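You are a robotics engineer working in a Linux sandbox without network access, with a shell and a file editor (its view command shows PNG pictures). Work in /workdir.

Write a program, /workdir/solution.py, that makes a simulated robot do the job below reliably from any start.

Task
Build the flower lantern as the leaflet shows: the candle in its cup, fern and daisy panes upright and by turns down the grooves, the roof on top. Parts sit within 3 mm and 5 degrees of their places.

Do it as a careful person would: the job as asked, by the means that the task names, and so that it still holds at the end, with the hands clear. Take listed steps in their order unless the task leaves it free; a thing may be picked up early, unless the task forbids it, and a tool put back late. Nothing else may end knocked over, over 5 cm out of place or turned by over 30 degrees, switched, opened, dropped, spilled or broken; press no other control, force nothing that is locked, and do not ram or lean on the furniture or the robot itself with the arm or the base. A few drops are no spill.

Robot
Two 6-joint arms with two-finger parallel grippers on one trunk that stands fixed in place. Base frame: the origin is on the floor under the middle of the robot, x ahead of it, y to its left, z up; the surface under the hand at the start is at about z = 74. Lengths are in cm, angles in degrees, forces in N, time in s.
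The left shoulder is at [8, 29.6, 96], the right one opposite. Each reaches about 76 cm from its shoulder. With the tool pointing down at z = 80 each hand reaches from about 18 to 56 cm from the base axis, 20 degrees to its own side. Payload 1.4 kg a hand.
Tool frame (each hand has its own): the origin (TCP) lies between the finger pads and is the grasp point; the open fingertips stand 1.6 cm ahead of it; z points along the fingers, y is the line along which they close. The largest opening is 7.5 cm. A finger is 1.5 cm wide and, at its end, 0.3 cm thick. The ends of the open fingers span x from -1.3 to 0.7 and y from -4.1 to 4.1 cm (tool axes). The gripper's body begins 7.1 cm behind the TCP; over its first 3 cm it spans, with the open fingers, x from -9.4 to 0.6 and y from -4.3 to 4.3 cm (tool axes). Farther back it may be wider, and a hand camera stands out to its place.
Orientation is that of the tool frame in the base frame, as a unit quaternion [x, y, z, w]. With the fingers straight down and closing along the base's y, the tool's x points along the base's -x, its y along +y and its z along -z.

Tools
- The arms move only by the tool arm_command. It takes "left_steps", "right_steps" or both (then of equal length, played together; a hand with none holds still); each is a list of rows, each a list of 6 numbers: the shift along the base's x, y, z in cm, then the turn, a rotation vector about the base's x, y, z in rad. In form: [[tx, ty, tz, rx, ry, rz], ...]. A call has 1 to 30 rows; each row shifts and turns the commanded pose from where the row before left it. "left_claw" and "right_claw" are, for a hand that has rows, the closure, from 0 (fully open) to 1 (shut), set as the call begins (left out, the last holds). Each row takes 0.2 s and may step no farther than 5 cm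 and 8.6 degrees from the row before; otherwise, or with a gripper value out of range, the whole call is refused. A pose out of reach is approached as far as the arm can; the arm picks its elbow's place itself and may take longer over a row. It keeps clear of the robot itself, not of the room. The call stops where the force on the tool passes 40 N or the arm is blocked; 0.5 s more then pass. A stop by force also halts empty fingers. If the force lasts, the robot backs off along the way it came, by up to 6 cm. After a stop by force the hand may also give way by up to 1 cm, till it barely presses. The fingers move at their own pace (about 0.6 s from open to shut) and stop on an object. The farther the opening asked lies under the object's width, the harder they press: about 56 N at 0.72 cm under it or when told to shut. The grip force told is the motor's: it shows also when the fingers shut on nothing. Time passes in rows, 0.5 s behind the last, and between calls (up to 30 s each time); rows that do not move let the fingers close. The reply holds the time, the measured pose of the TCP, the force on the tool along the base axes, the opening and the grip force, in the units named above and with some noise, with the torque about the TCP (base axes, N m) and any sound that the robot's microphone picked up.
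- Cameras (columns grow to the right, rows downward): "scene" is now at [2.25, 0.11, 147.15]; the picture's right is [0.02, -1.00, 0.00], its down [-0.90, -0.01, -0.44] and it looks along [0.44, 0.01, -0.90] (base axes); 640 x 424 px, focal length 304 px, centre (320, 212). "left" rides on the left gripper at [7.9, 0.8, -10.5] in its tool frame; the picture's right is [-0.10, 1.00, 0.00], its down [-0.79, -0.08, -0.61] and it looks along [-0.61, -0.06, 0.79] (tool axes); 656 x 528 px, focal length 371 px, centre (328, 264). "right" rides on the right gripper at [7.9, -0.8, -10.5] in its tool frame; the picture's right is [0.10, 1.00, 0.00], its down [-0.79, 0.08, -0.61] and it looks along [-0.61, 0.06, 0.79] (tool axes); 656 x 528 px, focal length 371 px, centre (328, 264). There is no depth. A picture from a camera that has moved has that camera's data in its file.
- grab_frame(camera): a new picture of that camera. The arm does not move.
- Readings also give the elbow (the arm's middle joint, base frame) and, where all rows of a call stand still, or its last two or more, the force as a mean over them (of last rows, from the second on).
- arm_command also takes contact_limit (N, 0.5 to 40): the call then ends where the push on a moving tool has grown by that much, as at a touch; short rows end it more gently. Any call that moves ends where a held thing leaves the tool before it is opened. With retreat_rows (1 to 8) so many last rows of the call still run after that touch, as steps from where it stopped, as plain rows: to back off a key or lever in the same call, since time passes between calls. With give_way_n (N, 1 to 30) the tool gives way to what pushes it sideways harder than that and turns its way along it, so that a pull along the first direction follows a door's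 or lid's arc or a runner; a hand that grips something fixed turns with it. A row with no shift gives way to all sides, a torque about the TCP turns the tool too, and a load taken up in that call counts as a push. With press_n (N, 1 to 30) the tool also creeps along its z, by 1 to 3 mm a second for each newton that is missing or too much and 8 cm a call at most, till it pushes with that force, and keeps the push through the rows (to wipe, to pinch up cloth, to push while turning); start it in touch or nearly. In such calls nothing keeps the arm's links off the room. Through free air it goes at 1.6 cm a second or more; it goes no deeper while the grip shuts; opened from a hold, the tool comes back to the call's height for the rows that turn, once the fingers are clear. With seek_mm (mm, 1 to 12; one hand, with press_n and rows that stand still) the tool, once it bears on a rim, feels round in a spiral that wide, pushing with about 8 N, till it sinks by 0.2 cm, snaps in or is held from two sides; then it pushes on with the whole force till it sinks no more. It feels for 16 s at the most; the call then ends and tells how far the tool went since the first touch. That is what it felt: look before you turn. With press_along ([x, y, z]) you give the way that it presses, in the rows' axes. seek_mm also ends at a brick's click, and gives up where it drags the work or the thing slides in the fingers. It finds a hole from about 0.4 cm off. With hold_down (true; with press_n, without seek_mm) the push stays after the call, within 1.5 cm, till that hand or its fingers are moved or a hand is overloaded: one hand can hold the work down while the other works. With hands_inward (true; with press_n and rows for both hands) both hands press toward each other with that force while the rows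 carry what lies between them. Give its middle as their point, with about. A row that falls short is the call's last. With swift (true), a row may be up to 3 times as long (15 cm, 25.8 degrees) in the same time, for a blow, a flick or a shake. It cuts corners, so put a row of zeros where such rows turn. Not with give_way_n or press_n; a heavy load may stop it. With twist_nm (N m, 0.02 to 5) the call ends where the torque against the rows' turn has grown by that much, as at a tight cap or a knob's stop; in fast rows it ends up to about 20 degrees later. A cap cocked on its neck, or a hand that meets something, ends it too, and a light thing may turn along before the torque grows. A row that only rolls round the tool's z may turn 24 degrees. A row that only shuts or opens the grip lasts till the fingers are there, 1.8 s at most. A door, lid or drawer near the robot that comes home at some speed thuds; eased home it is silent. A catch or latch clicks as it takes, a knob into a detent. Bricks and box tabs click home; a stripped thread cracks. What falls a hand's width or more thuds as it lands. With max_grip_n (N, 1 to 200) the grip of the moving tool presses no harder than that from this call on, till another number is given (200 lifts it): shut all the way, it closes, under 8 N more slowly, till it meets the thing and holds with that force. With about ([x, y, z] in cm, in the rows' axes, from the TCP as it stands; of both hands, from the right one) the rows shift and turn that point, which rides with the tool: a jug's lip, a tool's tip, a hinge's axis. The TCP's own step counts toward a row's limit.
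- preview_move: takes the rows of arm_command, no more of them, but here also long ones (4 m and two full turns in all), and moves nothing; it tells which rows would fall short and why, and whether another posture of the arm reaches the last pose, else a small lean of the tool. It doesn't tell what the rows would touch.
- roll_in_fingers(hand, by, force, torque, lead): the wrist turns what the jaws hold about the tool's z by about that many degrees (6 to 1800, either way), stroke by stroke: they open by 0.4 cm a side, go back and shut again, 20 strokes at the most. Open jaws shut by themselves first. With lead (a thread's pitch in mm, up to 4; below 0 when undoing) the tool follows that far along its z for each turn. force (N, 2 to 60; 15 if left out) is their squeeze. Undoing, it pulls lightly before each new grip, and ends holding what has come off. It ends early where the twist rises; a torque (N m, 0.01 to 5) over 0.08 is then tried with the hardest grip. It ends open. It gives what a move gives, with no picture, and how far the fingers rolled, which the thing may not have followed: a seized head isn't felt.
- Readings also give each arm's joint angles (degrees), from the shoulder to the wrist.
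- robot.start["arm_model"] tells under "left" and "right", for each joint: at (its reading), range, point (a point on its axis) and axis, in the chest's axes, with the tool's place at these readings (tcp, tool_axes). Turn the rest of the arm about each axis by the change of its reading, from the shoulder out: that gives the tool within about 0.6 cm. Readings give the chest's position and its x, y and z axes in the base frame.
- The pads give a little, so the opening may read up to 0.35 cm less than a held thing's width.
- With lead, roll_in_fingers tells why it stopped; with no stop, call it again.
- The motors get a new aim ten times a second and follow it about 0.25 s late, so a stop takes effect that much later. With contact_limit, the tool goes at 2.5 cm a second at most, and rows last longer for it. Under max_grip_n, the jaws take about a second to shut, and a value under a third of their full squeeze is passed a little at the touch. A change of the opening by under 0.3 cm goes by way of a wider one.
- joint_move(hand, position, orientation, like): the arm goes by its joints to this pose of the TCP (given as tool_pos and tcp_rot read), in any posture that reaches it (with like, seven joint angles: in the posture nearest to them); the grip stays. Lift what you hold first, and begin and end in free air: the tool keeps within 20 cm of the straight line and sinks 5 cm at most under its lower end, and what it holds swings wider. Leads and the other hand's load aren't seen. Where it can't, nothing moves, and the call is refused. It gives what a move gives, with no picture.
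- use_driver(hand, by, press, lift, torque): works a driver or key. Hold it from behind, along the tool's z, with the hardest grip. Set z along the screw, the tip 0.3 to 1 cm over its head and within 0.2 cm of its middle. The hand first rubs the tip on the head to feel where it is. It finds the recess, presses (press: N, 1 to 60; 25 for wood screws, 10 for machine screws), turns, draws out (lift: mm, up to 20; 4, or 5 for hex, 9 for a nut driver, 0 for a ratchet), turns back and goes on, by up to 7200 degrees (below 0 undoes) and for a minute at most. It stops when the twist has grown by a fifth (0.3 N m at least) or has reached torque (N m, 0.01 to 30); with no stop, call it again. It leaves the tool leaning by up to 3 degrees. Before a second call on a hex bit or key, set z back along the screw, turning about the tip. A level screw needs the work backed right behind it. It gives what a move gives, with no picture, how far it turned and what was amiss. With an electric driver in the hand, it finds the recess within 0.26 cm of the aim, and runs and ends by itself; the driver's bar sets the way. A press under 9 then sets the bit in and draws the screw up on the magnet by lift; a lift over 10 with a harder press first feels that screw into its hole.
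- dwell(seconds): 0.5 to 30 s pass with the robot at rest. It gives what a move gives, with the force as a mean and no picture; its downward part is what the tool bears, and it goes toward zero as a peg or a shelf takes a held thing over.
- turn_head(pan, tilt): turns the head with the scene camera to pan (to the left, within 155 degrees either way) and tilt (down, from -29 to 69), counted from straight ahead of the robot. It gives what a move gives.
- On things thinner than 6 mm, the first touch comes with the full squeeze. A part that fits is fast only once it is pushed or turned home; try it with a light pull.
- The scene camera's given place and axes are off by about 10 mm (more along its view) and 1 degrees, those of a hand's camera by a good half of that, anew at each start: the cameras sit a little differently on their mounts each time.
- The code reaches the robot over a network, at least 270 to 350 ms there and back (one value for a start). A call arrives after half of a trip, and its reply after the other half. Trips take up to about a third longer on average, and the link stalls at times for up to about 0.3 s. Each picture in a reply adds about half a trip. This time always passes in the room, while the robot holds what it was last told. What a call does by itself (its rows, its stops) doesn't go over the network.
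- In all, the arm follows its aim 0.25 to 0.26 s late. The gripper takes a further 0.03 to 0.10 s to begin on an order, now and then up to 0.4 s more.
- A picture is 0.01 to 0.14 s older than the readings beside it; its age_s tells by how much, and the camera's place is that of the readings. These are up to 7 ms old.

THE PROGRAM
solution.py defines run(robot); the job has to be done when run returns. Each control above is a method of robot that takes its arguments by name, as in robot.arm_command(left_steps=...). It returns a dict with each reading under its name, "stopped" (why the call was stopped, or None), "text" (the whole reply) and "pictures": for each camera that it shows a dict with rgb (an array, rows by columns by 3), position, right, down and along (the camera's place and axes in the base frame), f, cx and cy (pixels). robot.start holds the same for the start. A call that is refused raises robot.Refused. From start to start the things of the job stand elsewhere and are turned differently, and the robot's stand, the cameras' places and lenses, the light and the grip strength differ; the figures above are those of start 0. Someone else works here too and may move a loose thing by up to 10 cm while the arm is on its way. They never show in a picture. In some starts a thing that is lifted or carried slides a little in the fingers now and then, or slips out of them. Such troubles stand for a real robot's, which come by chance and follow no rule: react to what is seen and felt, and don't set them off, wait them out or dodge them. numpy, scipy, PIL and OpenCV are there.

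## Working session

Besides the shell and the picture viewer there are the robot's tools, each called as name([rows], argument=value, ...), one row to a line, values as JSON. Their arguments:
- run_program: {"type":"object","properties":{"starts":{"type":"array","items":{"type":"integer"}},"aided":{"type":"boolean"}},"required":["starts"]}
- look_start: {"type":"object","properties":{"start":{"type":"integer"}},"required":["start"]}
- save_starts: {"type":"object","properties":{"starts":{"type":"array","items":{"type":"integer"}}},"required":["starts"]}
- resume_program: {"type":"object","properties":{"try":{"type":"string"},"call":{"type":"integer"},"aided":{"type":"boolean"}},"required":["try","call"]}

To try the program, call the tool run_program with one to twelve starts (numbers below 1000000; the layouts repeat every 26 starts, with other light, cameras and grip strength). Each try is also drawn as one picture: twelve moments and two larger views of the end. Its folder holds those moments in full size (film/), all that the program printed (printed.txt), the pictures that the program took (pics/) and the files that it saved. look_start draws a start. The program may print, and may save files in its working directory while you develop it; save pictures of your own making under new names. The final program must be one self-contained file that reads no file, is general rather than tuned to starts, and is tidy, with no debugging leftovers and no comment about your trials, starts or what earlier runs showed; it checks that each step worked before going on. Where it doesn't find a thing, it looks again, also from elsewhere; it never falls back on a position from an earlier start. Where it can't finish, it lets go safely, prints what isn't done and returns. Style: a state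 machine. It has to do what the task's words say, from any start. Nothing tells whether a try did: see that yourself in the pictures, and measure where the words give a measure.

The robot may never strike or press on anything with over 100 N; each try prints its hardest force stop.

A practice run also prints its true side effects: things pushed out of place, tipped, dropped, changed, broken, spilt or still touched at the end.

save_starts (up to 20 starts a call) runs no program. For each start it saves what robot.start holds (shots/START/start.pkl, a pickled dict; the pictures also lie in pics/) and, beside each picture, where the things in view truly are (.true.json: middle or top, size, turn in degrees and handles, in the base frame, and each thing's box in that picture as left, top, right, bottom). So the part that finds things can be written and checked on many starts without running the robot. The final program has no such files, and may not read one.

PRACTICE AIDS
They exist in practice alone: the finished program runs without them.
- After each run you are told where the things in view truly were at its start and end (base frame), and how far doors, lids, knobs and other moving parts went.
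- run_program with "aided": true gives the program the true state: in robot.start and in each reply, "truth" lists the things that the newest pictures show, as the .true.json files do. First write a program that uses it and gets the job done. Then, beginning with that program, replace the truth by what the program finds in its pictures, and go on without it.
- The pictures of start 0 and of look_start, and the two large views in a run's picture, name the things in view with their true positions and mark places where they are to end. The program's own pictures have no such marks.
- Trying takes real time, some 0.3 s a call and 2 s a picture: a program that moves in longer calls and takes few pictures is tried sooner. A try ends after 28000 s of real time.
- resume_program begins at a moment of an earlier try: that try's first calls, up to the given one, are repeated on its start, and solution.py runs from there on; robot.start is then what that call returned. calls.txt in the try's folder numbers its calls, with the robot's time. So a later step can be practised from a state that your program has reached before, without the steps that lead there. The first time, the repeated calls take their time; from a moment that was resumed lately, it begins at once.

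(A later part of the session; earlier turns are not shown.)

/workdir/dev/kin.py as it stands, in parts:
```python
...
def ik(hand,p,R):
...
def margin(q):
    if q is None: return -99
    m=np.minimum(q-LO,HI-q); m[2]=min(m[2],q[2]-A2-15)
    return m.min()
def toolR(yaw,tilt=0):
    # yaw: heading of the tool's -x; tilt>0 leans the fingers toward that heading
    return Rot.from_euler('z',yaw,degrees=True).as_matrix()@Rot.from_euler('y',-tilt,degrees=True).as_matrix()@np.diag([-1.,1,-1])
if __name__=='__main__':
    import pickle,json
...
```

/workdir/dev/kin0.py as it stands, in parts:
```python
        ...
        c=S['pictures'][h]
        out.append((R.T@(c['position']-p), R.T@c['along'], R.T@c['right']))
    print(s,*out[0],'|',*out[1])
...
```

```bash
cd /workdir && cat > dev/xlib.py <<'EOF'
import numpy as np, pickle, time
from scipy.spatial.transform import Rotation as Rot
from kin import *
np.set_printoptions(precision=2,suppress=True,linewidth=200)
CAMP={'left':np.array([7.9,0.77,-10.47]),'right':np.array([7.9,-0.8,-10.47])}
class X:
    def __init__(s,robot):
        s.r=robot; s.last=robot.start; s.log=[]; s.truth=robot.start.get('truth')
    def pose(s,h):
        return np.array(s.last[h+'_tool_pos']),Rot.from_quat(s.last[h+'_tcp_rot']).as_matrix()
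    def cmd(s,**k):
        r=s.r.arm_command(**k); s.last=r
        if r['stopped']: print('STOP',r['stopped'])
        return r
    def rows(s,dp,dr,step=2.5,turn=6):
        n=int(max(1,np.ceil(np.linalg.norm(dp)/step),np.ceil(np.degrees(np.linalg.norm(dr))/turn)))
        return [[*(np.array(dp)/n),*(np.array(dr)/n)]]*n
    def go(s,h,p,R,it=1,**k):
        for i in range(it):
            p0,R0=s.pose(h)
            rows=s.rows(np.array(p)-p0,Rot.from_matrix(R@R0.T).as_rotvec())
            rows=[[float(v) for v in r] for r in rows]
            while rows:
                r=s.cmd(**{h+'_steps':rows[:30]},**k); rows=rows[30:]
                if r['stopped']: return r
        return r
    def claw(s,h,c,**k):
        return s.cmd(**{h+'_steps':[[0]*6]*3,h+'_claw':c},**k)
    def pic(s,cam,tag=''):
        r=s.r.grab_frame(camera=cam); p=r['pictures'][cam]
        s.truth=r.get('truth')
        s.log.append(dict(tag=tag,cam=cam,pic=p,read={k:v for k,v in s.last.items() if k not in('pictures','text','truth')},truth=r.get('truth')))
        return p
    def save(s):
        pickle.dump(s.log,open('log.pkl','wb'))
    def thing(s,name,T=None):
        return [t for t in (T or s.truth) if t['name']==name]
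def lookpose(h,target,yaw,tilt,dist,up=15):
    R=toolR(yaw,tilt)
    a=np.radians(37.7-up); d=np.array([-np.sin(a),0,np.cos(a)])
    cam=np.array(target)-R@d*dist
    return cam-R@CAMP[h],R
EOF
cat > solution.py <<'EOF'
import sys; sys.path.append('/workdir/dev')
from xlib import *
def run(robot):
    x=X(robot); T=robot.start['truth']
    b=np.array(x.thing('lantern base',T)[0]['centre']); st=np.array(x.thing('pane stand',T)[0]['centre'])
    roof=np.array(x.thing('lantern roof',T)[0]['centre']); can=np.array(x.thing('battery candle',T)[0]['centre'])
    t0=time.time()
    def view(h,tg,yaw,tilt,dist,up=15,tag='',zmin=90):
        p,R=lookpose(h,tg,yaw,tilt,dist,up)
        if margin(ik(h,p,R))<2 or p[2]<zmin: print('skip',tag,yaw,tilt,dist,p,ik(h,p,R)); return
        x.go(h,p,R); p1,R1=x.pose(h)
        print(tag,yaw,tilt,dist,p,'err',p1-p,np.degrees(Rot.from_matrix(R1@R.T).as_rotvec()),x.last[h+'_contact_force'])
        x.pic(h,tag)
    x.go('left',[25,42,99],toolR(0))
    for yaw,tilt,dist in [(0,0,27),(0,20,25),(0,35,27),(40,20,25),(40,0,25),(40,-20,28),(90,0,25),(90,25,25),(120,10,25),(60,10,32),(-30,10,25),(-60,0,25),(20,30,35)]:
        view('right',b,yaw,tilt,dist,tag='base')
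    view('right',b+[0,0,5],0,0,18,up=20,tag='baseclose',zmin=88)
    view('right',b+[0,0,5],45,0,17,up=22,tag='baseclose',zmin=88)
    view('right',b+[0,0,5],45,15,15,up=22,tag='baseclose',zmin=88)
    view('right',b,0,0,27,tag='base')
    for yaw,tilt,dist in [(0,0,24),(0,30,25),(-50,10,22)]:
        view('right',roof,yaw,tilt,dist,tag='roof',zmin=84)
    for yaw,tilt,dist in [(0,0,20),(30,25,20)]:
        view('right',can,yaw,tilt,dist,tag='candle',zmin=84)
    x.go('right',[25,-25,97],toolR(0))
    for c in (0,0.3,0.6,0.8,0.95,1.0):
        x.claw('right',c); x.pic('right','claw'); print(c,x.last['right_grip_width'],x.last['right_finger_force'])
    x.claw('right',0)
    for yaw,tilt,dist in [(0,0,30),(0,25,28),(-50,10,28),(-98,0,27),(-98,20,27),(-98,-20,30),(40,10,28),(82,0,27)]:
        view('left',st+[0,0,3],yaw,tilt,dist,tag='rack',zmin=89)
    for yaw,tilt,dist in [(-40,10,27),(-90,20,27),(0,0,27)]:
        view('left',b,yaw,tilt,dist,tag='base')
    x.save(); print('real',time.time()-t0,'clock',x.last['clock'])
EOF
```

```text
(no output)
```

run_program(starts=[1], aided=true)

```text
start 1: the program ran to its end; ended at 112 s after 71 calls; force stops 0; side effects: none; picture: runs/005_start1/film.png
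truly, at the start (base frame, cm): lantern base middle [38.9, -0.2, 79.6], turned 169.0 degrees; battery candle middle [27.9, -14.5, 77.2], turned 106.0 degrees; fern pane middle [28.7, 26.2, 79.6], turned -98.0 degrees; daisy pane middle [27.9, 18.3, 79.6], turned -98.0 degrees; fern pane middle [34.0, 17.4, 79.6], turned -98.0 degrees; daisy pane middle [35.2, 25.3, 79.6], turned -98.0 degrees; fern pane middle [41.0, 24.5, 79.6], turned -98.0 degrees; daisy pane middle [39.9, 16.5, 79.6], turned -98.0 degrees; lantern roof middle [40.7, -21.6, 76.7], turned 95.0 degrees; pane stand middle [34.4, 21.4, 75.2], turned -98.0 degrees; letter k block middle [31.0, 46.0, 75.2], turned -85.0 degrees; letter a block middle [38.0, 46.0, 75.2], turned -87.0 degrees; leaflet middle [59.7, 3.0, 87.3], turned -90.0 degrees; letter s block middle [38.5, 52.5, 75.2], turned -95.0 degrees; daisy block middle [45.6, 50.5, 75.2], turned -88.0 degrees
truly, at the end (base frame, cm): lantern base middle [38.9, -0.2, 79.6], turned 169.0 degrees; battery candle middle [27.9, -14.5, 77.2], turned 106.0 degrees; fern pane middle [28.7, 26.2, 79.6], turned -98.0 degrees; daisy pane middle [27.9, 18.3, 79.6], turned -98.0 degrees; fern pane middle [34.0, 17.4, 79.6], turned -98.0 degrees; daisy pane middle [35.2, 25.3, 79.6], turned -98.0 degrees; daisy pane middle [39.9, 16.5, 79.6], turned -98.0 degrees; lantern roof middle [40.7, -21.6, 76.7], turned 95.0 degrees; pane stand middle [34.4, 21.4, 75.2], turned -98.0 degrees; leaflet middle [59.7, 3.0, 87.3], turned -90.0 degrees; letter a block middle [38.0, 46.0, 75.2], turned -87.0 degrees
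65] [2.4, 1.3, 0.2]
base 90 25 25 [38.1  -7.11 90.27] err [-0.04  0.34  0.13] [-0.25 -0.41 -0.01] [2.7, 1.9, 0.6]
base 120 10 25 [40.16 -3.98 91.7 ] err [-0.01 -0.36  0.53] [ 1.48 -0.23 -0.43] [-2.7, -1.9, 0.1]
base 60 10 32 [34.36 -6.46 97.59] err [ 0.14  0.37 -0.6 ] [0.1  1.41 0.86] [0.8, 0.5, -0.1]
base -30 10 25 [35.92  2.45 91.7 ] err [-0.19 -0.31  0.7 ] [ 0.29 -0.06 -0.  ] [0.3, 0.1, -0.2]
base -60 0 25 [38.72  1.71 92.19] err [-0.13  0.22  0.11] [-0.82 -0.05  0.67] [0.3, 0.4, 0.6]
base 20 30 35 [23.81 -4.84 95.69] err [ 0.15 -0.13 -0.33] [-0.41  1.32 -1.59] [0.4, 0.2, 1.6]
skip baseclose 0 0 18 [41.33  0.6  91.28] None
skip baseclose 45 0 17 [40.67  2.7  90.5 ] None
baseclose 45 15 15 [40.23  2.26 89.43] err [-0.35  0.08  0.18] [ 0.89 -1.08  0.5 ] [-3.7, -3.3, -1.0]
base 0 0 27 [36.38  0.6  94.04] err [0.2  0.06 0.06] [0.23 0.   0.92] [-0.9, -0.7, -0.7]
roof 0 0 24 [ 39.34 -20.8   88.37] err [-0.05  0.09 -0.56] [-0.8   1.26 -0.69] [0.9, 0.5, 0.2]
roof 0 30 25 [ 32.89 -20.8   86.73] err [ 0.21 -0.26 -0.  ] [ 0.99 -0.02  0.74] [1.1, 0.5, -0.6]
roof -50 10 22 [ 39.84 -19.33  86.27] err [-0.22  0.11  0.22] [-0.9  -0.45  0.45] [-1.7, -0.5, -0.2]
candle 0 0 20 [ 28.08 -13.7   85.18] err [ 0.16 -0.09 -0.29] [-0.92  0.8  -1.26] [2.5, 1.3, 0.3]
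candle 30 25 20 [ 24.72 -15.41  84.51] err [-0.02  0.17  0.21] [0.21 0.29 0.34] [2.1, 1.3, 0.3]
0 7.49 0.0
0.3 5.28 0.0
0.6 3.01 0.1
0.8 1.5 0.0
0.95 0.39 0.0
1.0 0.0 38.6
rack 0 0 30 [30.72 20.63 95.41] err [-0.59  0.19  0.31] [-0.69  1.03 -0.34] [-1.4, 1.2, -0.1]
rack 0 25 28 [25.27 20.63 90.89] err [ 0.73 -0.05 -0.03] [-0.05 -0.18  0.22] [1.6, -0.7, 1.4]
rack -50 10 28 [30.26 25.14 92.82] err [-0.19 -0.22 -0.37] [ 0.07 -0.93 -0.18] [-1.0, -0.5, -1.0]
rack -98 0 27 [33.99 24.   92.64] err [-0.13  0.19  0.11] [-0.39  0.27  0.87] [-0.8, -0.5, 0.0]
rack -98 20 27 [34.65 28.74 90.91] err [0.34 0.03 0.25] [ 1.09 -0.68 -0.54] [-1.0, -0.4, -0.3]
rack -98 -20 30 [33.3  19.1  95.63] err [-0.29  0.12 -0.32] [-1.35  0.65  0.19] [-2.2, 1.5, 0.0]
rack 40 10 28 [30.66 17.26 92.82] err [ 0.01 -0.22  0.15] [-0.43  1.31 -0.32] [0.4, -0.7, 0.6]
rack 82 0 27 [34.81 18.8  92.64] err [-0.08  0.18 -0.07] [ 0.83 -0.95 -0.19] [-2.6, 1.4, -0.2]
base -40 10 27 [34.58  2.42 93.38] err [0.27 0.18 0.2 ] [ 0.43 -0.13  1.24] [-1.3, 2.0, -1.6]
base -90 20 27 [38.13  7.11 92.31] err [-0.04 -0.36 -0.28] [ 0.78  0.13 -0.19] [1.7, -1.5, 0.6]
skip base 0 0 27 [36.38 -0.97 94.04] [41.68 48.46 44.9  86.64 90.   41.68]
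real 145.85985708236694 clock 111.6
```

```bash
cd /workdir && cat > dev/show.py <<'EOF'
import pickle,sys,numpy as np,cv2
def sheet(ims,cols,path,scale=1.0,labels=None):
    ims=[cv2.resize(np.ascontiguousarray(i),None,fx=scale,fy=scale,interpolation=cv2.INTER_AREA if scale<1 else cv2.INTER_CUBIC) for i in ims]
    h=max(i.shape[0] for i in ims);w=max(i.shape[1] for i in ims)
    W=np.zeros((h*((len(ims)+cols-1)//cols),w*cols,3),np.uint8)
    for k,i in enumerate(ims):
        i=i.copy(); cv2.putText(i,str(labels[k] if labels else k),(3,14),0,0.5,(255,255,0),1,cv2.LINE_AA)
        W[h*(k//cols):h*(k//cols)+i.shape[0],w*(k%cols):w*(k%cols)+i.shape[1]]=i
    cv2.imwrite(path,W[:,:,::-1])
if __name__=='__main__':
    L=pickle.load(open(sys.argv[1],'rb'))
    sheet([l['pic']['rgb'] for l in L],7,'/tmp/a.png',0.36)
EOF
python3 dev/show.py runs/005_start1/log.pkl
```

```text
(no output)
```

View /tmp/a.png

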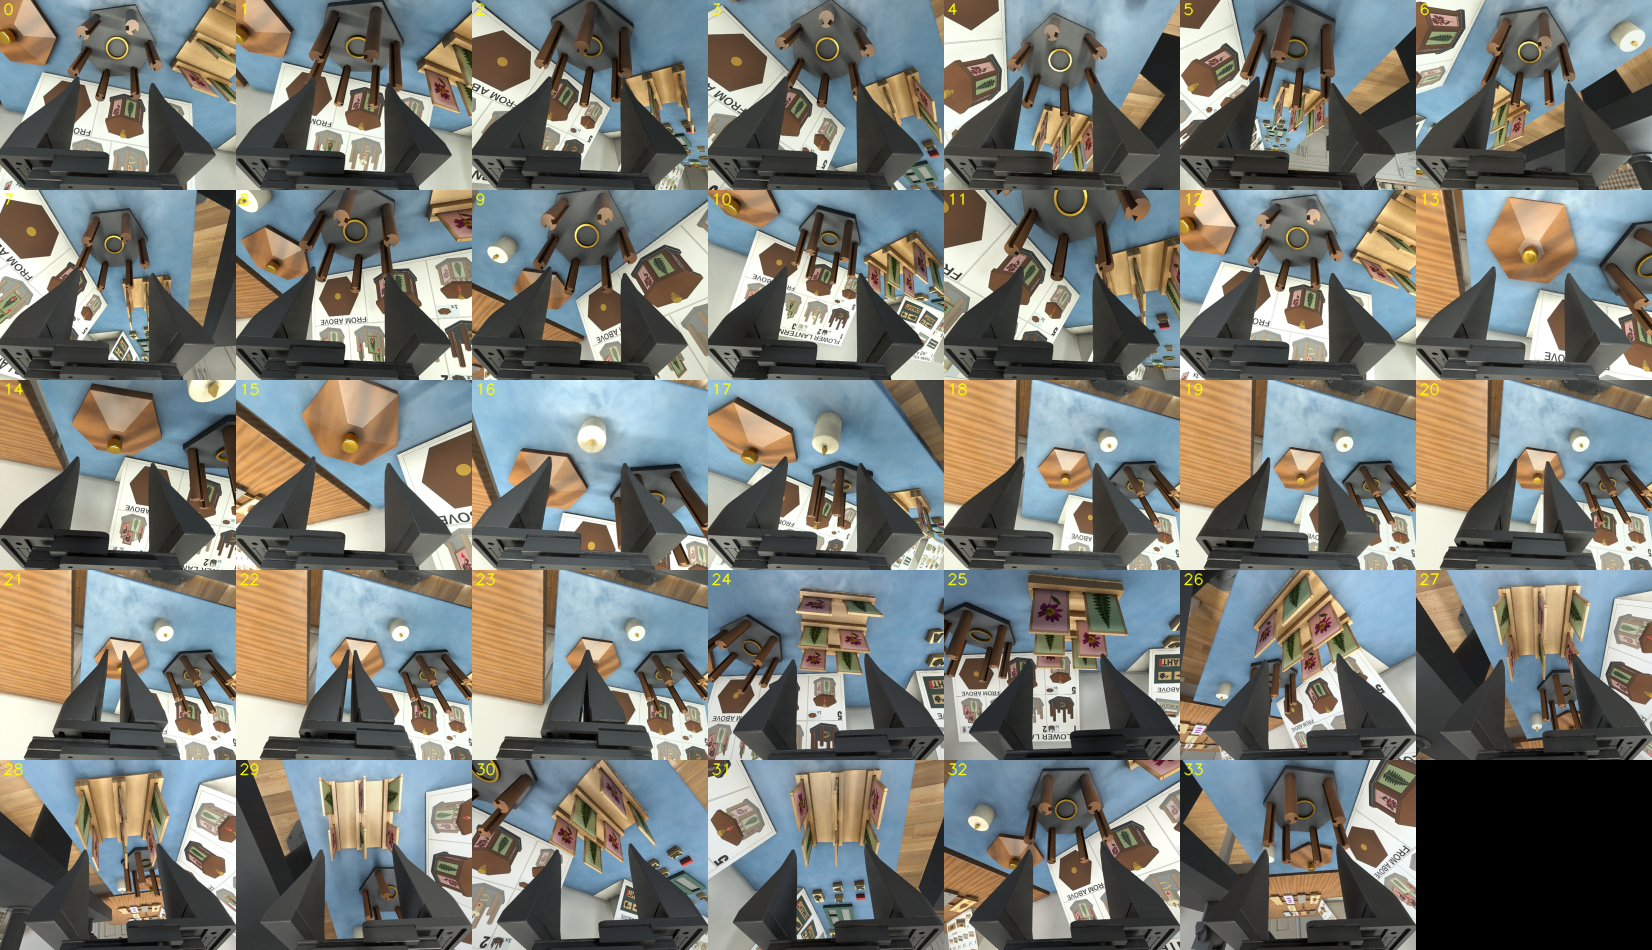

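```bash
cd /workdir && python3 -c "
import sys; sys.path.append('dev')
from show import *
L=pickle.load(open('runs/005_start1/log.pkl','rb'))
I=lambda k:L[k]['pic']['rgb']
sheet([I(9)[20:120,165:265],I(9)[20:120,340:440],I(8)[20:120,250:350],I(11)[0:100,440:540],I(3)[0:100,280:380],I(3)[70:170,160:260]],3,'/tmp/a.png',4.5)
sheet([I(3),I(28)],2,'/tmp/b.png',1.25)
"
```

```text
(no output)
```

View /tmp/a.png

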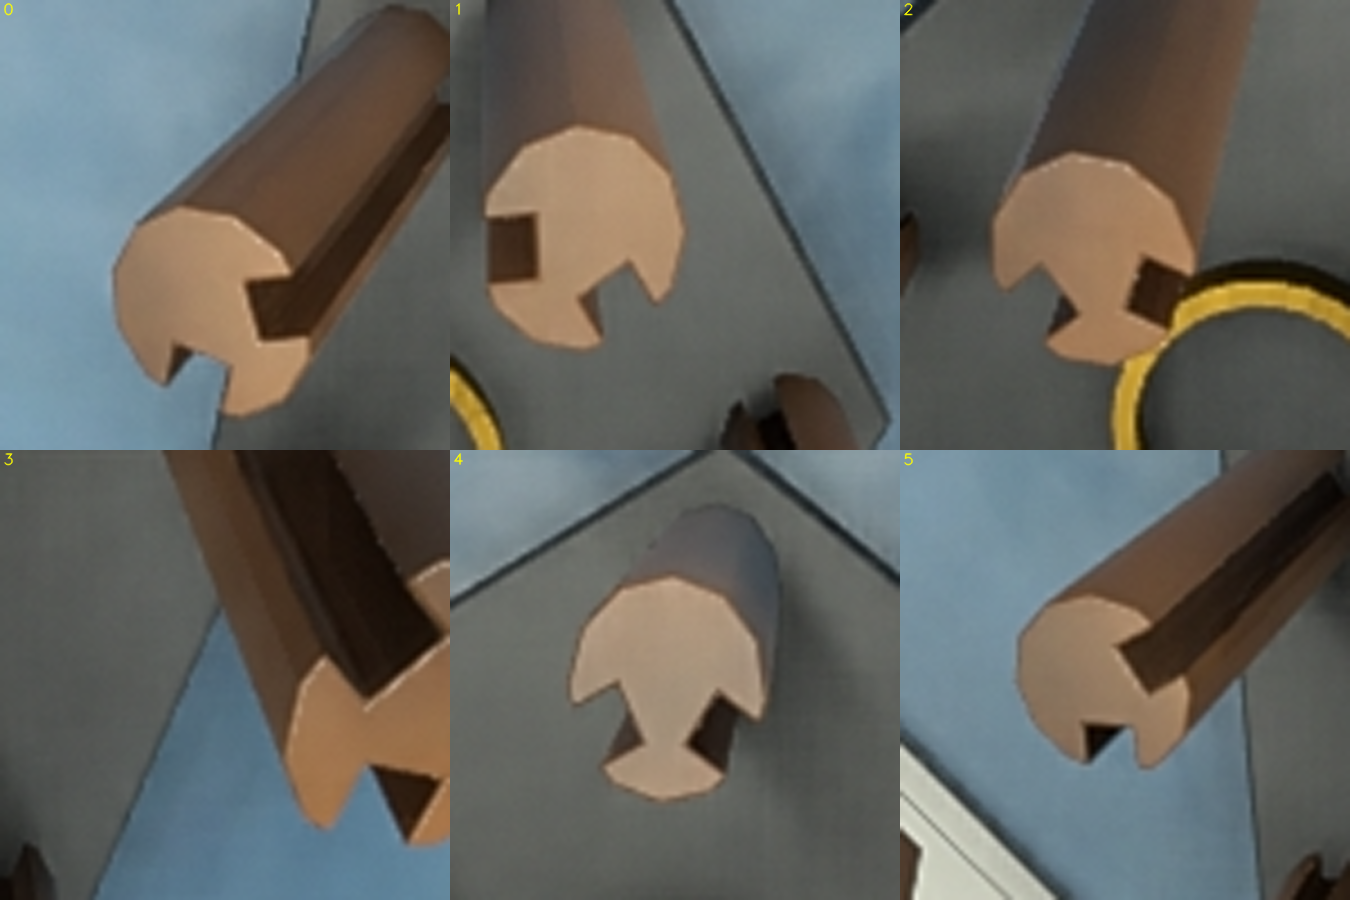

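View /tmp/b.png

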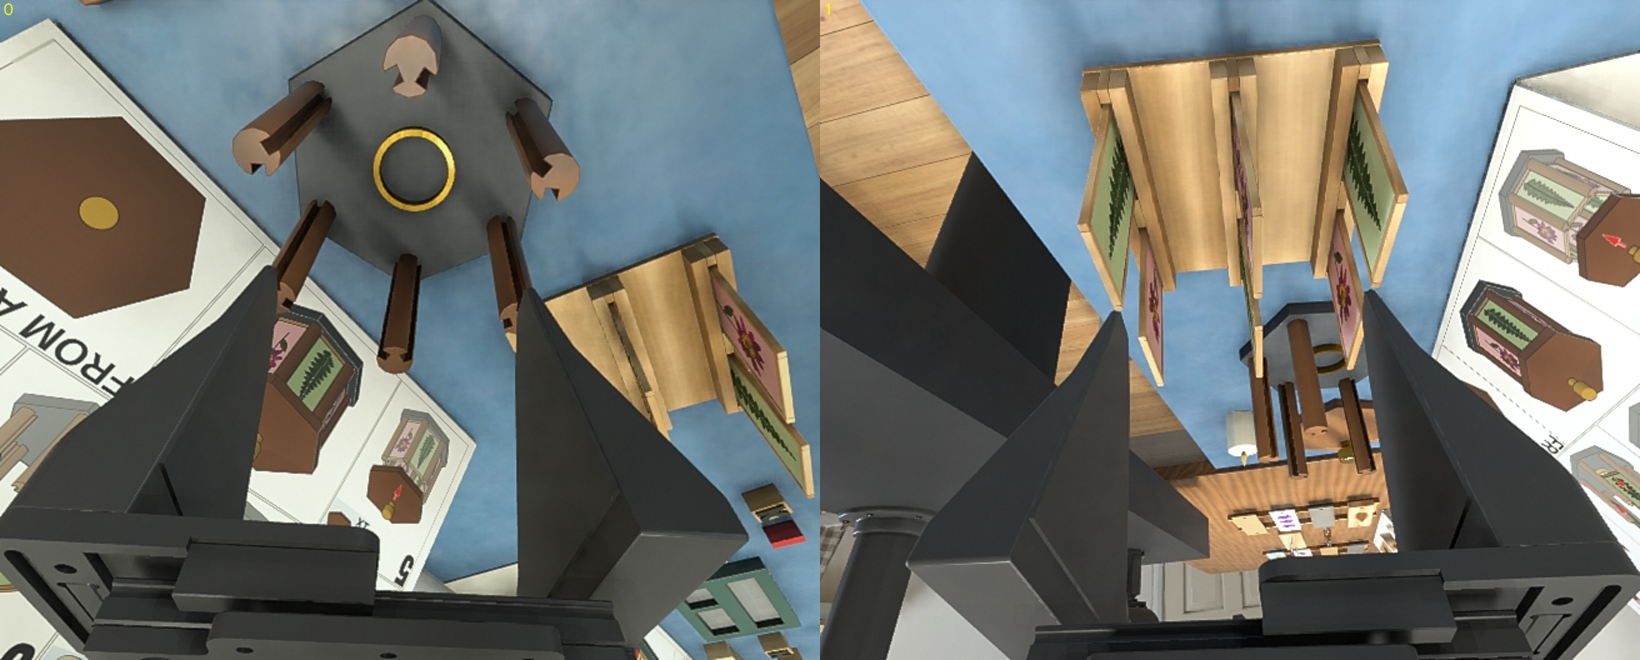

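```bash
cd /workdir && cat > dev/v0.py <<'EOF'
"""Measuring tool: edge fit with free geometry (development only)."""
import numpy as np, cv2, pickle
from scipy.spatial.transform import Rotation as Rot
from scipy.optimize import least_squares
np.set_printoptions(precision=3,suppress=True,linewidth=200)
def T(R=np.eye(3),p=(0,0,0)):
    M=np.eye(4);M[:3,:3]=R;M[:3,3]=p;return M
def Rz(d): return Rot.from_euler('z',d,degrees=True).as_matrix()
def inv(M): return T(M[:3,:3].T,-M[:3,:3].T@M[:3,3])
def tf(M,P): return P@M[:3,:3].T+M[:3,3]
def ex(v): return T(Rot.from_rotvec(v[3:]).as_matrix(),v[:3])
def lg(M): return np.r_[M[:3,3],Rot.from_matrix(M[:3,:3]).as_rotvec()]
def campose(p):
    R=np.array([p['right'],p['down'],p['along']]).T
    return T(Rot.from_matrix(R).as_matrix(),p['position'])
def ngon(n,r,ph=0):
    a=np.radians(ph+np.arange(n)*360/n);return np.c_[r*np.cos(a),r*np.sin(a)]
class Shape:
    def __init__(s): s.E=[];s.H=[]
    def edge(s,a,b,n1,n2,crease=True,n=None,tag=0):
        s.E.append((np.array(a,float),np.array(b,float),np.array(n1,float),np.array(n2,float),crease,n,tag))
    def loft(s,lo,hi,smooth=False,hull=True,rims=(1,1),sides=True,n=(1,8),tag=0,flip=1):
        lo=np.array(lo);hi=np.array(hi);m=len(lo)
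        N=np.cross(np.roll(lo,-1,0)-lo,hi-lo);N/=np.linalg.norm(N,axis=1)[:,None];N*=flip
        up=np.cross(hi[1]-hi[0],hi[2]-hi[1]);up/=np.linalg.norm(up)
        if up@(hi.mean(0)-lo.mean(0))<0: up=-up
        for i in range(m):
            j=(i+1)%m
            if rims[0]: s.edge(lo[i],lo[j],N[i],-up*rims[0],n=n[0],tag=tag)
            if rims[1]: s.edge(hi[i],hi[j],N[i],up*rims[1],n=n[0],tag=tag)
            if sides: s.edge(lo[i],hi[i],N[i],N[i-1],not smooth,n=n[1],tag=tag)
        if hull: s.H.append((np.vstack([N,up,-up]),np.r_[(N*lo).sum(1),up@hi[0],-up@lo[0]]))
    def prism(s,poly,z0,z1,M=np.eye(4),**k):
        m=len(poly);s.loft(tf(M,np.c_[poly,np.full(m,z0)]),tf(M,np.c_[poly,np.full(m,z1)]),**k)
    def box(s,lo,hi,M=np.eye(4),**k):
        s.prism(np.array([[lo[0],lo[1]],[hi[0],lo[1]],[hi[0],hi[1]],[lo[0],hi[1]]]),lo[2],hi[2],M,**k)
    def done(s):
        a,b,n1,n2,c,n,tag=map(np.array,zip(*s.E))
        idx=np.repeat(np.arange(len(n)),n);t=np.concatenate([(np.arange(k)+.5)/k for k in n])
        s.P=a[idx]+(b-a)[idx]*t[:,None];d=(b-a)[idx];s.L=np.linalg.norm(d,axis=1);s.D=d/s.L[:,None]
        s.N1=n1[idx];s.N2=n2[idx];s.C=c[idx];s.tag=tag[idx];return s
def blocked(eye,P,hulls,eps=0.04):
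    out=np.zeros(len(P),bool);D=P-eye
    for N,d in hulls:
        num=(d-eps)-N@eye;den=D@N.T
        with np.errstate(divide='ignore',invalid='ignore'): t=num/den
        t0=np.where(den<0,t,0).max(1).clip(0);t1=np.where(den>0,t,1).min(1).clip(None,1)
        out|=t0<t1
    return out
def visible(sh,M):
    eye=inv(M)[:3,3];V=eye-sh.P;V/=np.linalg.norm(V,axis=1)[:,None]
    a=(V*sh.N1).sum(1);b=(V*sh.N2).sum(1)
    ok=((a>0)!=(b>0))|(sh.C&(a>0)&(b>0))
    ok[ok]&=~blocked(eye,sh.P[ok],sh.H)
    return ok
K0=np.array([371.2,327.5,263.5,0,0])
def proj(K,X):
    x=X[:,:2]/X[:,2:];r2=(x*x).sum(1,keepdims=True)
    return K[0]*x*(1+K[3]*r2+K[4]*r2*r2)+K[1:3]
def measure(img,uv,nrm,L,half=1):
    s=np.arange(-L-1,L+1.01,0.5);tg=nrm[:,::-1]*[1,-1]
    pr=0
    for o in range(-half,half+1):
        q=(uv+o*tg)[:,None]+s[None,:,None]*nrm[:,None]
        pr=pr+cv2.remap(img,q[...,0].astype('f4'),q[...,1].astype('f4'),cv2.INTER_CUBIC,borderMode=cv2.BORDER_REPLICATE)
    pr/=2*half+1
    g=np.linalg.norm(pr[:,2:]-pr[:,:-2],axis=2);s=s[1:-1]
    pk=(g[:,1:-1]>g[:,:-2])&(g[:,1:-1]>=g[:,2:])
    den=g[:,:-2]-2*g[:,1:-1]+g[:,2:]
    off=np.where(pk,0.25*(g[:,:-2]-g[:,2:])/np.where(den==0,1,den),0)
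    return s[1:-1]+off,np.where(pk,g[:,1:-1],0)
def match(img,K,sh,M,sig,mask=None,ok=None):
    ok=visible(sh,M) if ok is None else ok.copy()
    X=tf(M,sh.P);ok&=X[:,2]>2
    uv=proj(K,X);t=proj(K,tf(M,sh.P+0.01*sh.D))-uv
    h,w=img.shape[:2];ok&=(uv>3).all(1)&(uv<[w-4,h-4]).all(1)&(np.linalg.norm(t,axis=1)*100*sh.L>2.5)
    i=np.flatnonzero(ok)
    if mask is not None: i=i[mask[uv[i,1].astype(int),uv[i,0].astype(int)]==0]
    if len(i)==0: return i,np.zeros((0,2)),np.zeros((0,2)),np.zeros(0)
    uv=uv[i];t=t[i]/np.linalg.norm(t[i],axis=1)[:,None];n=t[:,::-1]*[1,-1]
    s,g=measure(img,uv,n,int(np.ceil(2.5*sig)))
    w=g**2/(g**2+12**2)*np.exp(-s**2/(2*sig**2))
    k=w.argmax(1);r=np.arange(len(i))
    return i,uv+s[r,k][:,None]*n,n,w[r,k]
def prep(rgb): return cv2.GaussianBlur(rgb.astype('f4'),(0,0),0.6)
def fit1(img,K,sh,M,sigs=(8,8,6,6,4,4,3,2,2,1.5,1,1),mask=None,prior=(3,0.1)):
    for sig in sigs:
        i,q,n,w=match(img,K,sh,M,sig,mask)
        if len(i)<10: return M,0
        P=sh.P[i];f=lambda v:((proj(K,tf(M@ex(v),P))-q)*n).sum(1)
        r=f(np.zeros(6));J=np.array([(f(e*1e-4)-r)/1e-4 for e in np.eye(6)]).T
        W=w/sig**2
        v=-np.linalg.solve(J.T@(J*W[:,None])+np.diag(np.repeat(prior,3)**-2.),J.T@(W*r));M=M@ex(v)
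    return M,w.mean()
def draw(rgb,K,items,z=2,mask=None):
    im=cv2.resize(rgb,None,fx=z,fy=z,interpolation=cv2.INTER_CUBIC)
    for sh,M in items:
        i,q,n,w=match(prep(rgb),K,sh,M,1.0,mask);uv=proj(K,tf(M,sh.P[i]))
        for p,ww in zip(uv,w): cv2.circle(im,tuple((((p+.5)*z-.5)*16).astype(int).tolist()),16,(0,255,0) if ww>.4 else (255,0,0),-1,cv2.LINE_AA,4)
    return im
BASE=dict(R=8.3,th=1.2,Rp=6.5,rp=0.8,top=11.3,gw=0.275,gb=0.38,ro=2.4,ri=2.05,rh=2.0)
def base_shape(R,th,Rp,rp,top,gw,gb,ro,ri,rh):
    s=Shape();s.prism(ngon(6,R),0,th,n=(16,1),tag=0)
    up=[0,0,1.]
    for k in range(6):
        M=T(Rz(60*k))@T(p=(Rp,0,0))
        s.prism(ngon(12,rp),th,top,M,smooth=True,rims=(0,0),n=(1,14),tag=1)
        V=np.c_[ngon(12,rp),np.full(12,top)]
        for j in range(12):
            if j in(3,4,7,8): continue
            s.edge(*tf(M,V[[j,(j+1)%12]]),up,M[:3,:3]@Rz(30*j+15)[:,0],n=2,tag=2)
        lip=rp-gw*np.tan(np.radians(15))
        for a in(120,240):
            G=M@T(Rz(a));c=tf(G,np.array([[lip,-gw,top],[gb,-gw,top],[gb,gw,top],[lip,gw,top]]))
            for j in range(3): s.edge(c[j],c[j+1],up,up,n=2,tag=3)
            for j,sg in((0,-1),(3,1)):
                nn=G[:3,:3]@Rz(-sg*0)[:,0]
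                s.edge(c[j],c[j]*[1,1,0]+[0,0,th],nn,nn,n=10,tag=4)
    s.prism(ngon(24,ro),th,rh,smooth=True,hull=False,rims=(0,1),sides=False,tag=5)
    s.prism(ngon(24,ri),th,rh,smooth=True,hull=False,rims=(0,1),sides=False,tag=5,flip=-1)
    return s.done()
def fingermask(rgb):
    m=np.zeros(rgb.shape[:2],np.uint8)
    cv2.fillPoly(m,[np.array([[222,205],[230,420],[410,420],[412,220],[430,220],[610,430],[656,440],[656,528],[0,528],[0,370],[100,290]])],1);return m
EOF
cat > dev/m1.py <<'EOF'
from v0 import *
from show import sheet
L=pickle.load(open('/workdir/runs/005_start1/log.pkl','rb'))
B=T(Rz(169),(38.9,-0.2,74))
sh=base_shape(**BASE)
ims=[];out={}
rng=np.random.default_rng(0)
for k,l in enumerate(L):
    if not l['tag'].startswith('base'): continue
    img=prep(l['pic']['rgb']);C=campose(l['pic']);mask=fingermask(img) if l['cam']=='right' else fingermask(img)[:,::-1]
    best=(None,0)
    for t in range(25):
        M,s=fit1(img,K0,sh,inv(C)@B@ex(np.r_[rng.normal(0,0.8,3),rng.normal(0,.03,3)]),mask=mask)
        if s>best[1]: best=(M,s)
    M=best[0];out[k]=M
    Ct=B@inv(M);print(k,round(best[1],2),Ct[:3,3]-C[:3,3],np.degrees(Rot.from_matrix(Ct[:3,:3]@C[:3,:3].T).as_rotvec()))
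    ims.append(draw(l['pic']['rgb'],K0,[(sh,M)],mask=mask)[:660,250:1050])
pickle.dump(out,open('/tmp/m1.pkl','wb'))
sheet([ims[i] for i in(0,1,3,5,9,13)],3,'/tmp/a.png',0.7)
EOF
cd dev; time python3 m1.py
```

```text
0 0.53 [ 0.039 -0.059 -0.734] [-3.932 -1.754  5.605]
1 0.53 [ 0.588 -0.679 -0.312] [-5.149 -0.945  4.866]
2 0.53 [ 1.137 -0.157  0.197] [-5.495 -1.972  6.008]
3 0.53 [ 0.979  0.341 -0.069] [-4.046 -1.211  6.124]
4 0.55 [0.989 1.142 0.26 ] [-4.041 -1.41   5.755]
5 0.53 [0.852 0.777 0.553] [-4.128 -3.112  5.262]
6 0.54 [0.745 1.364 0.452] [-3.412 -2.146  5.935]
7 0.57 [1.273 0.582 0.339] [-4.462 -1.604  5.868]
8 0.54 [ 0.295 -0.484 -0.691] [-4.444 -0.141  5.485]
9 0.51 [-0.757 -0.254 -1.158] [-3.584 -0.798  6.88 ]
10 0.6 [ 0.958 -0.463 -0.055] [-6.166 -2.398  4.271]
11 0.53 [ 0.761  0.111 -0.095] [-4.688 -2.41   4.825]
12 0.52 [ 0.647 -0.356 -0.29 ] [-3.373 -0.422  5.844]
32 0.52 [-1.549 -0.202 -1.151] [-1.671 -1.866  3.015]
33 0.56 [-1.25   0.17  -0.302] [ 0.52  -0.979  2.454]
real	1m12.978s
user	1m11.885s
sys	0m0.649s
```

View /tmp/a.png

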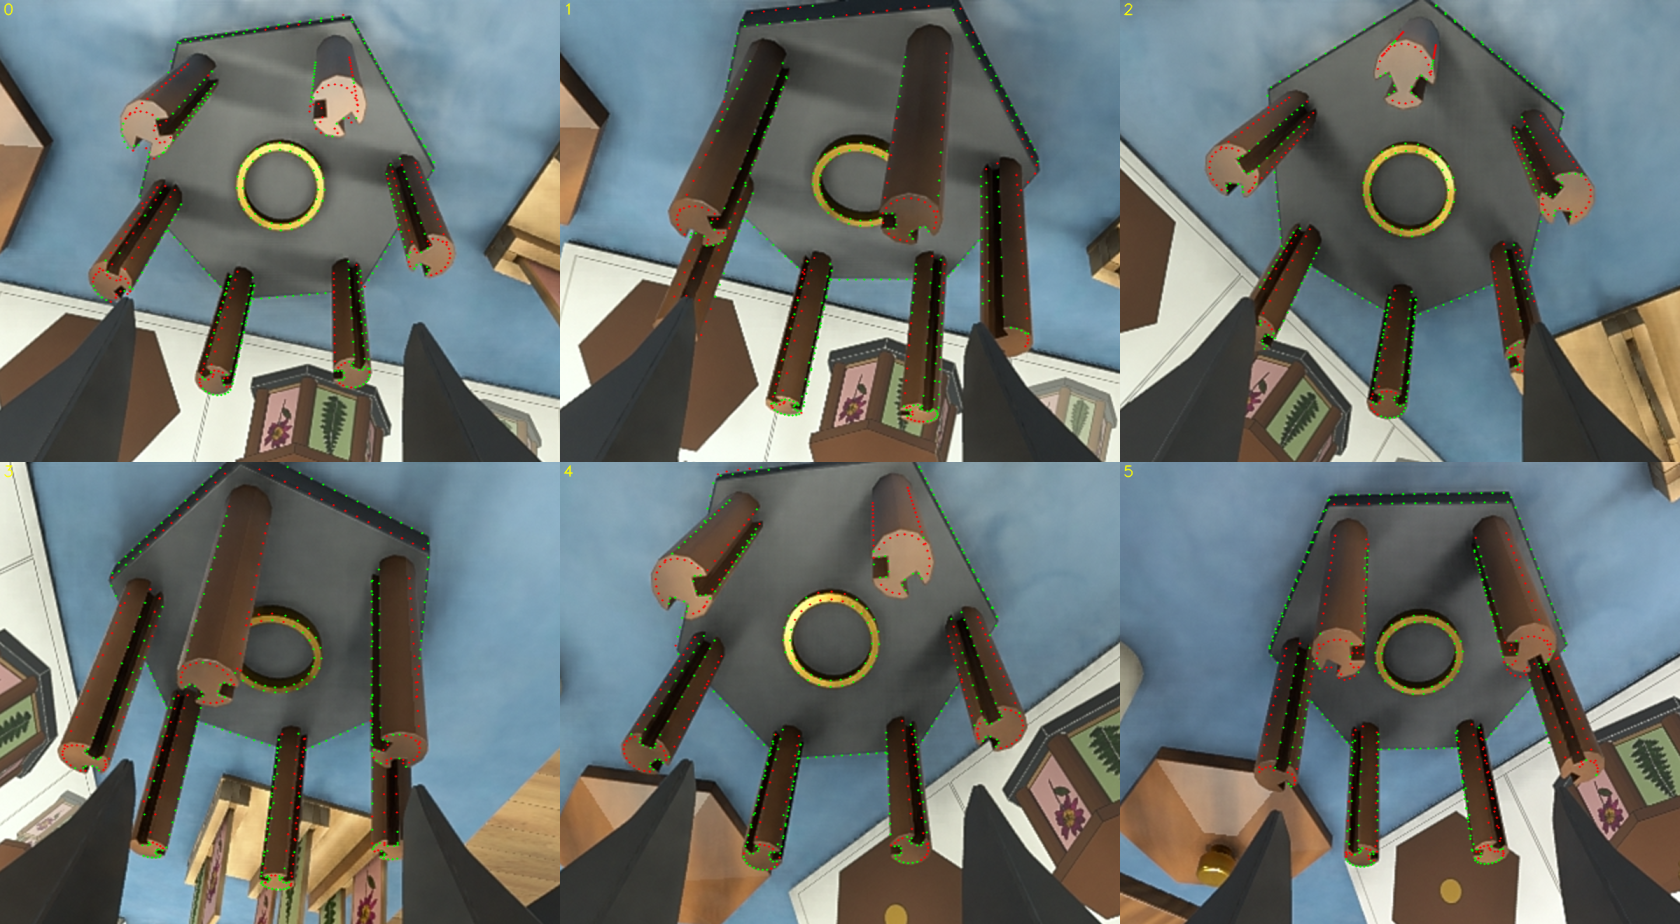

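```bash
cd /workdir/dev && cat >> v0.py <<'EOF'
def bundle(imgs,Ms,Ks,camid,builder,par,free,masks,sigs,kfree=(0,1,2,3),verbose=True):
    """Poses, lens and shape dimensions together."""
    par=dict(par);Ms=list(Ms);Ks=[k.copy() for k in Ks]
    nf=len(free);nk=len(kfree);N=nf+nk*len(Ks)+6*len(Ms)
    for sig in sigs:
        sh=builder(**par);dP=[(builder(**{**par,k:par[k]+1e-4}).P-sh.P) for k in free]
        H=np.eye(N)*1e-6;g=np.zeros(N);allr=[];allw=[]
        for j,(img,M) in enumerate(zip(imgs,Ms)):
            K=Ks[camid[j]];i,q,n,w=match(img,K,sh,M,sig,masks[j]);P=sh.P[i]
            f=lambda K,M,P:((proj(K,tf(M,P))-q)*n).sum(1)
            r=f(K,M,P);J=np.zeros((len(r),N))
            for a in range(nf): J[:,a]=(f(K,M,P+dP[a][i])-r)/1e-4
            for a,kk in enumerate(kfree): J[:,nf+nk*camid[j]+a]=(f(K+np.eye(5)[kk]*1e-4,M,P)-r)/1e-4
            for a in range(6): J[:,nf+nk*len(Ks)+6*j+a]=(f(K,M@ex(np.eye(6)[a]*1e-5),P)-r)/1e-5
            H+=J.T@(J*w[:,None]);g+=J.T@(w*r);allr.append(r);allw.append(w)
        v=-np.linalg.solve(H,g)
        for a,k in enumerate(free): par[k]+=v[a]
        for c in range(len(Ks)): Ks[c][list(kfree)]+=v[nf+nk*c:nf+nk*c+nk]
        Ms=[M@ex(v[nf+nk*len(Ks)+6*j:][:6]) for j,M in enumerate(Ms)]
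    r=np.concatenate(allr);w=np.concatenate(allw)
    if verbose: print('rms',np.sqrt((w*r*r).sum()/w.sum()),'w',w.mean(),{k:round(float(v),3) for k,v in par.items()},Ks)
    return Ms,Ks,par
EOF
cat > m2.py <<'EOF'
from v0 import *
from show import sheet
L=pickle.load(open('/workdir/runs/005_start1/log.pkl','rb'))
out=pickle.load(open('/tmp/m1.pkl','rb'));ks=list(out)
imgs=[prep(L[k]['pic']['rgb']) for k in ks];cid=[0 if L[k]['cam']=='right' else 1 for k in ks]
masks=[fingermask(imgs[0]) if c==0 else fingermask(imgs[0])[:,::-1] for c in cid]
par=dict(BASE,rp=0.93,Rp=6.55,gb=0.45)
free=[k for k in par if k!='R']
Ms,Ks,par=bundle(imgs,[out[k] for k in ks],[K0,K0],cid,base_shape,par,free,masks,[3,3,2,2,2,1.5,1.5,1,1,1,1,.7,.7,.7])
Ms2,Ks2,par2=bundle(imgs,Ms,Ks,cid,base_shape,par,free,masks,[1,.7,.7,.7],kfree=(0,1,2,3,4))
Ms2,Ks2,par2=bundle(imgs,Ms,[K0,K0],cid,base_shape,par,free,masks,[2,2,1,1,1,.7,.7,.7],kfree=())
pickle.dump((ks,Ms,Ks,par),open('/tmp/m2.pkl','wb'))
sh=base_shape(**par)
sheet([draw(L[ks[j]]['pic']['rgb'],Ks[cid[j]],[(sh,Ms[j])],z=3,mask=masks[j])[:900,450:1500] for j in(3,9)],2,'/tmp/a.png',0.8)
EOF
time python3 m2.py
```

```text
rms 0.3074785371780342 w 0.7860205957383909 {'R': 8.3, 'th': 1.396, 'Rp': 6.625, 'rp': 0.936, 'top': 11.305, 'gw': 0.267, 'gb': 0.398, 'ro': 2.388, 'ri': 2.028, 'rh': 2.203} [array([371.455, 327.402, 261.842,   0.002,   0.   ]), array([371.702, 326.319, 263.342,  -0.008,   0.   ])]
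rms 0.3073241124713598 w 0.7860784970017183 {'R': 8.3, 'th': 1.402, 'Rp': 6.626, 'rp': 0.936, 'top': 11.311, 'gw': 0.267, 'gb': 0.398, 'ro': 2.388, 'ri': 2.028, 'rh': 2.207} [array([371.475, 327.414, 261.773,   0.002,  -0.   ]), array([371.57 , 326.596, 262.231,   0.008,  -0.025])]
rms 0.31439086044385917 w 0.779460840445683 {'R': 8.3, 'th': 1.469, 'Rp': 6.659, 'rp': 0.941, 'top': 11.407, 'gw': 0.269, 'gb': 0.4, 'ro': 2.399, 'ri': 2.037, 'rh': 2.252} [array([371.2, 327.5, 263.5,   0. ,   0. ]), array([371.2, 327.5, 263.5,   0. ,   0. ])]
real	0m11.802s
user	0m19.002s
sys	0m0.465s
```

View /tmp/a.png

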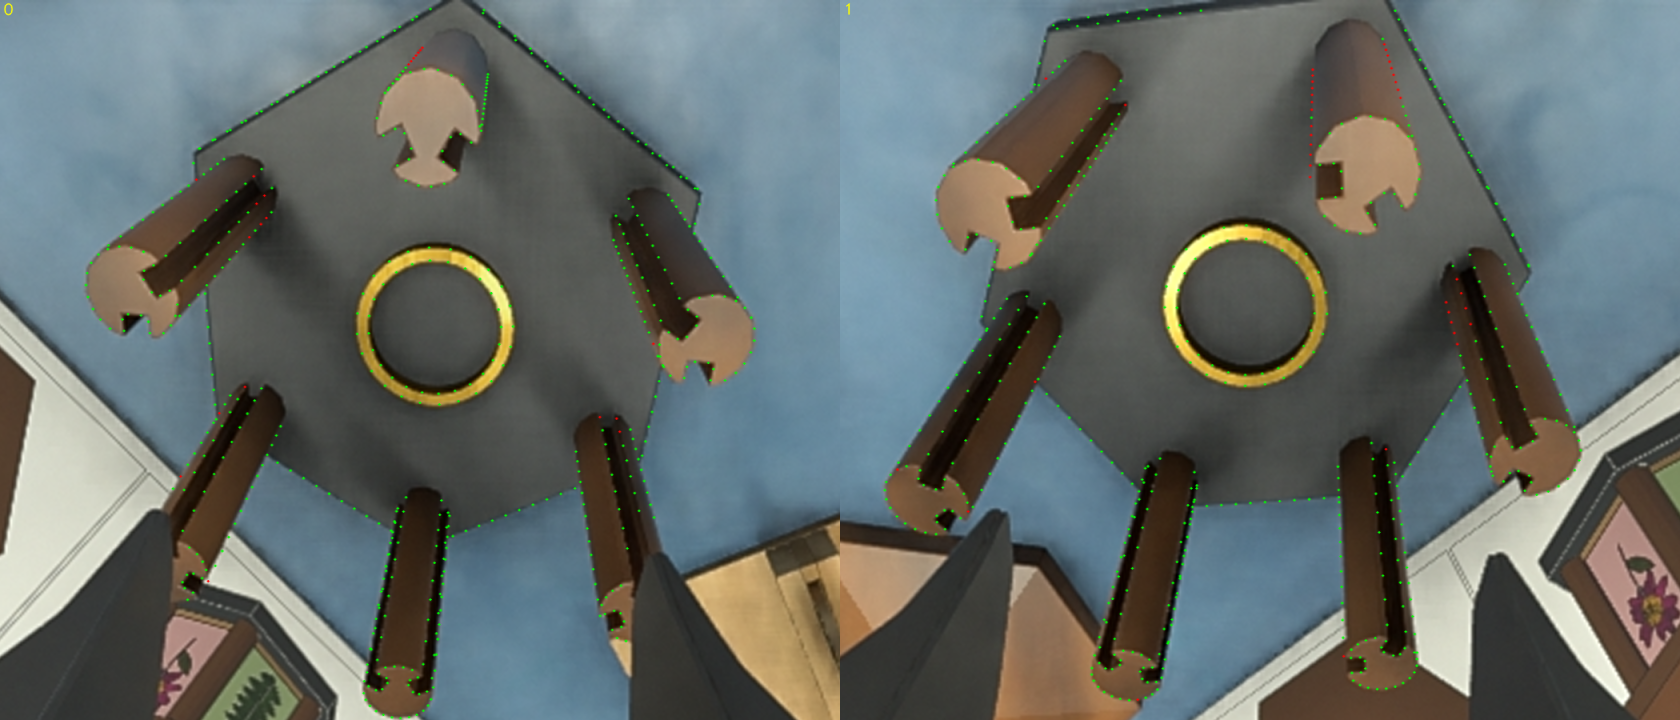

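```bash
cd /workdir && python3 -c "
import sys; sys.path.append('dev')
from show import *
L=pickle.load(open('runs/005_start1/log.pkl','rb'))
I=lambda k:L[k]['pic']['rgb']
S=lambda s:cv2.imread(f'shots/{s}/pics/000_scene.png')[:,:,::-1]
g=lambda a:(255*(a/255.)**0.6).astype('u1')
sheet([g(I(10)[30:150,200:400]),g(S(21)[240:360,280:480]),S(21)[295:415,370:570],I(14)[110:230,230:430],I(17)[85:205,230:430],S(8)[310:430,130:330],I(28)[20:140,195:395],I(25)[90:210,160:360],I(25)[90:210,300:500]],3,'/tmp/a.png',2.8)
"
```

```text
(no output)
```

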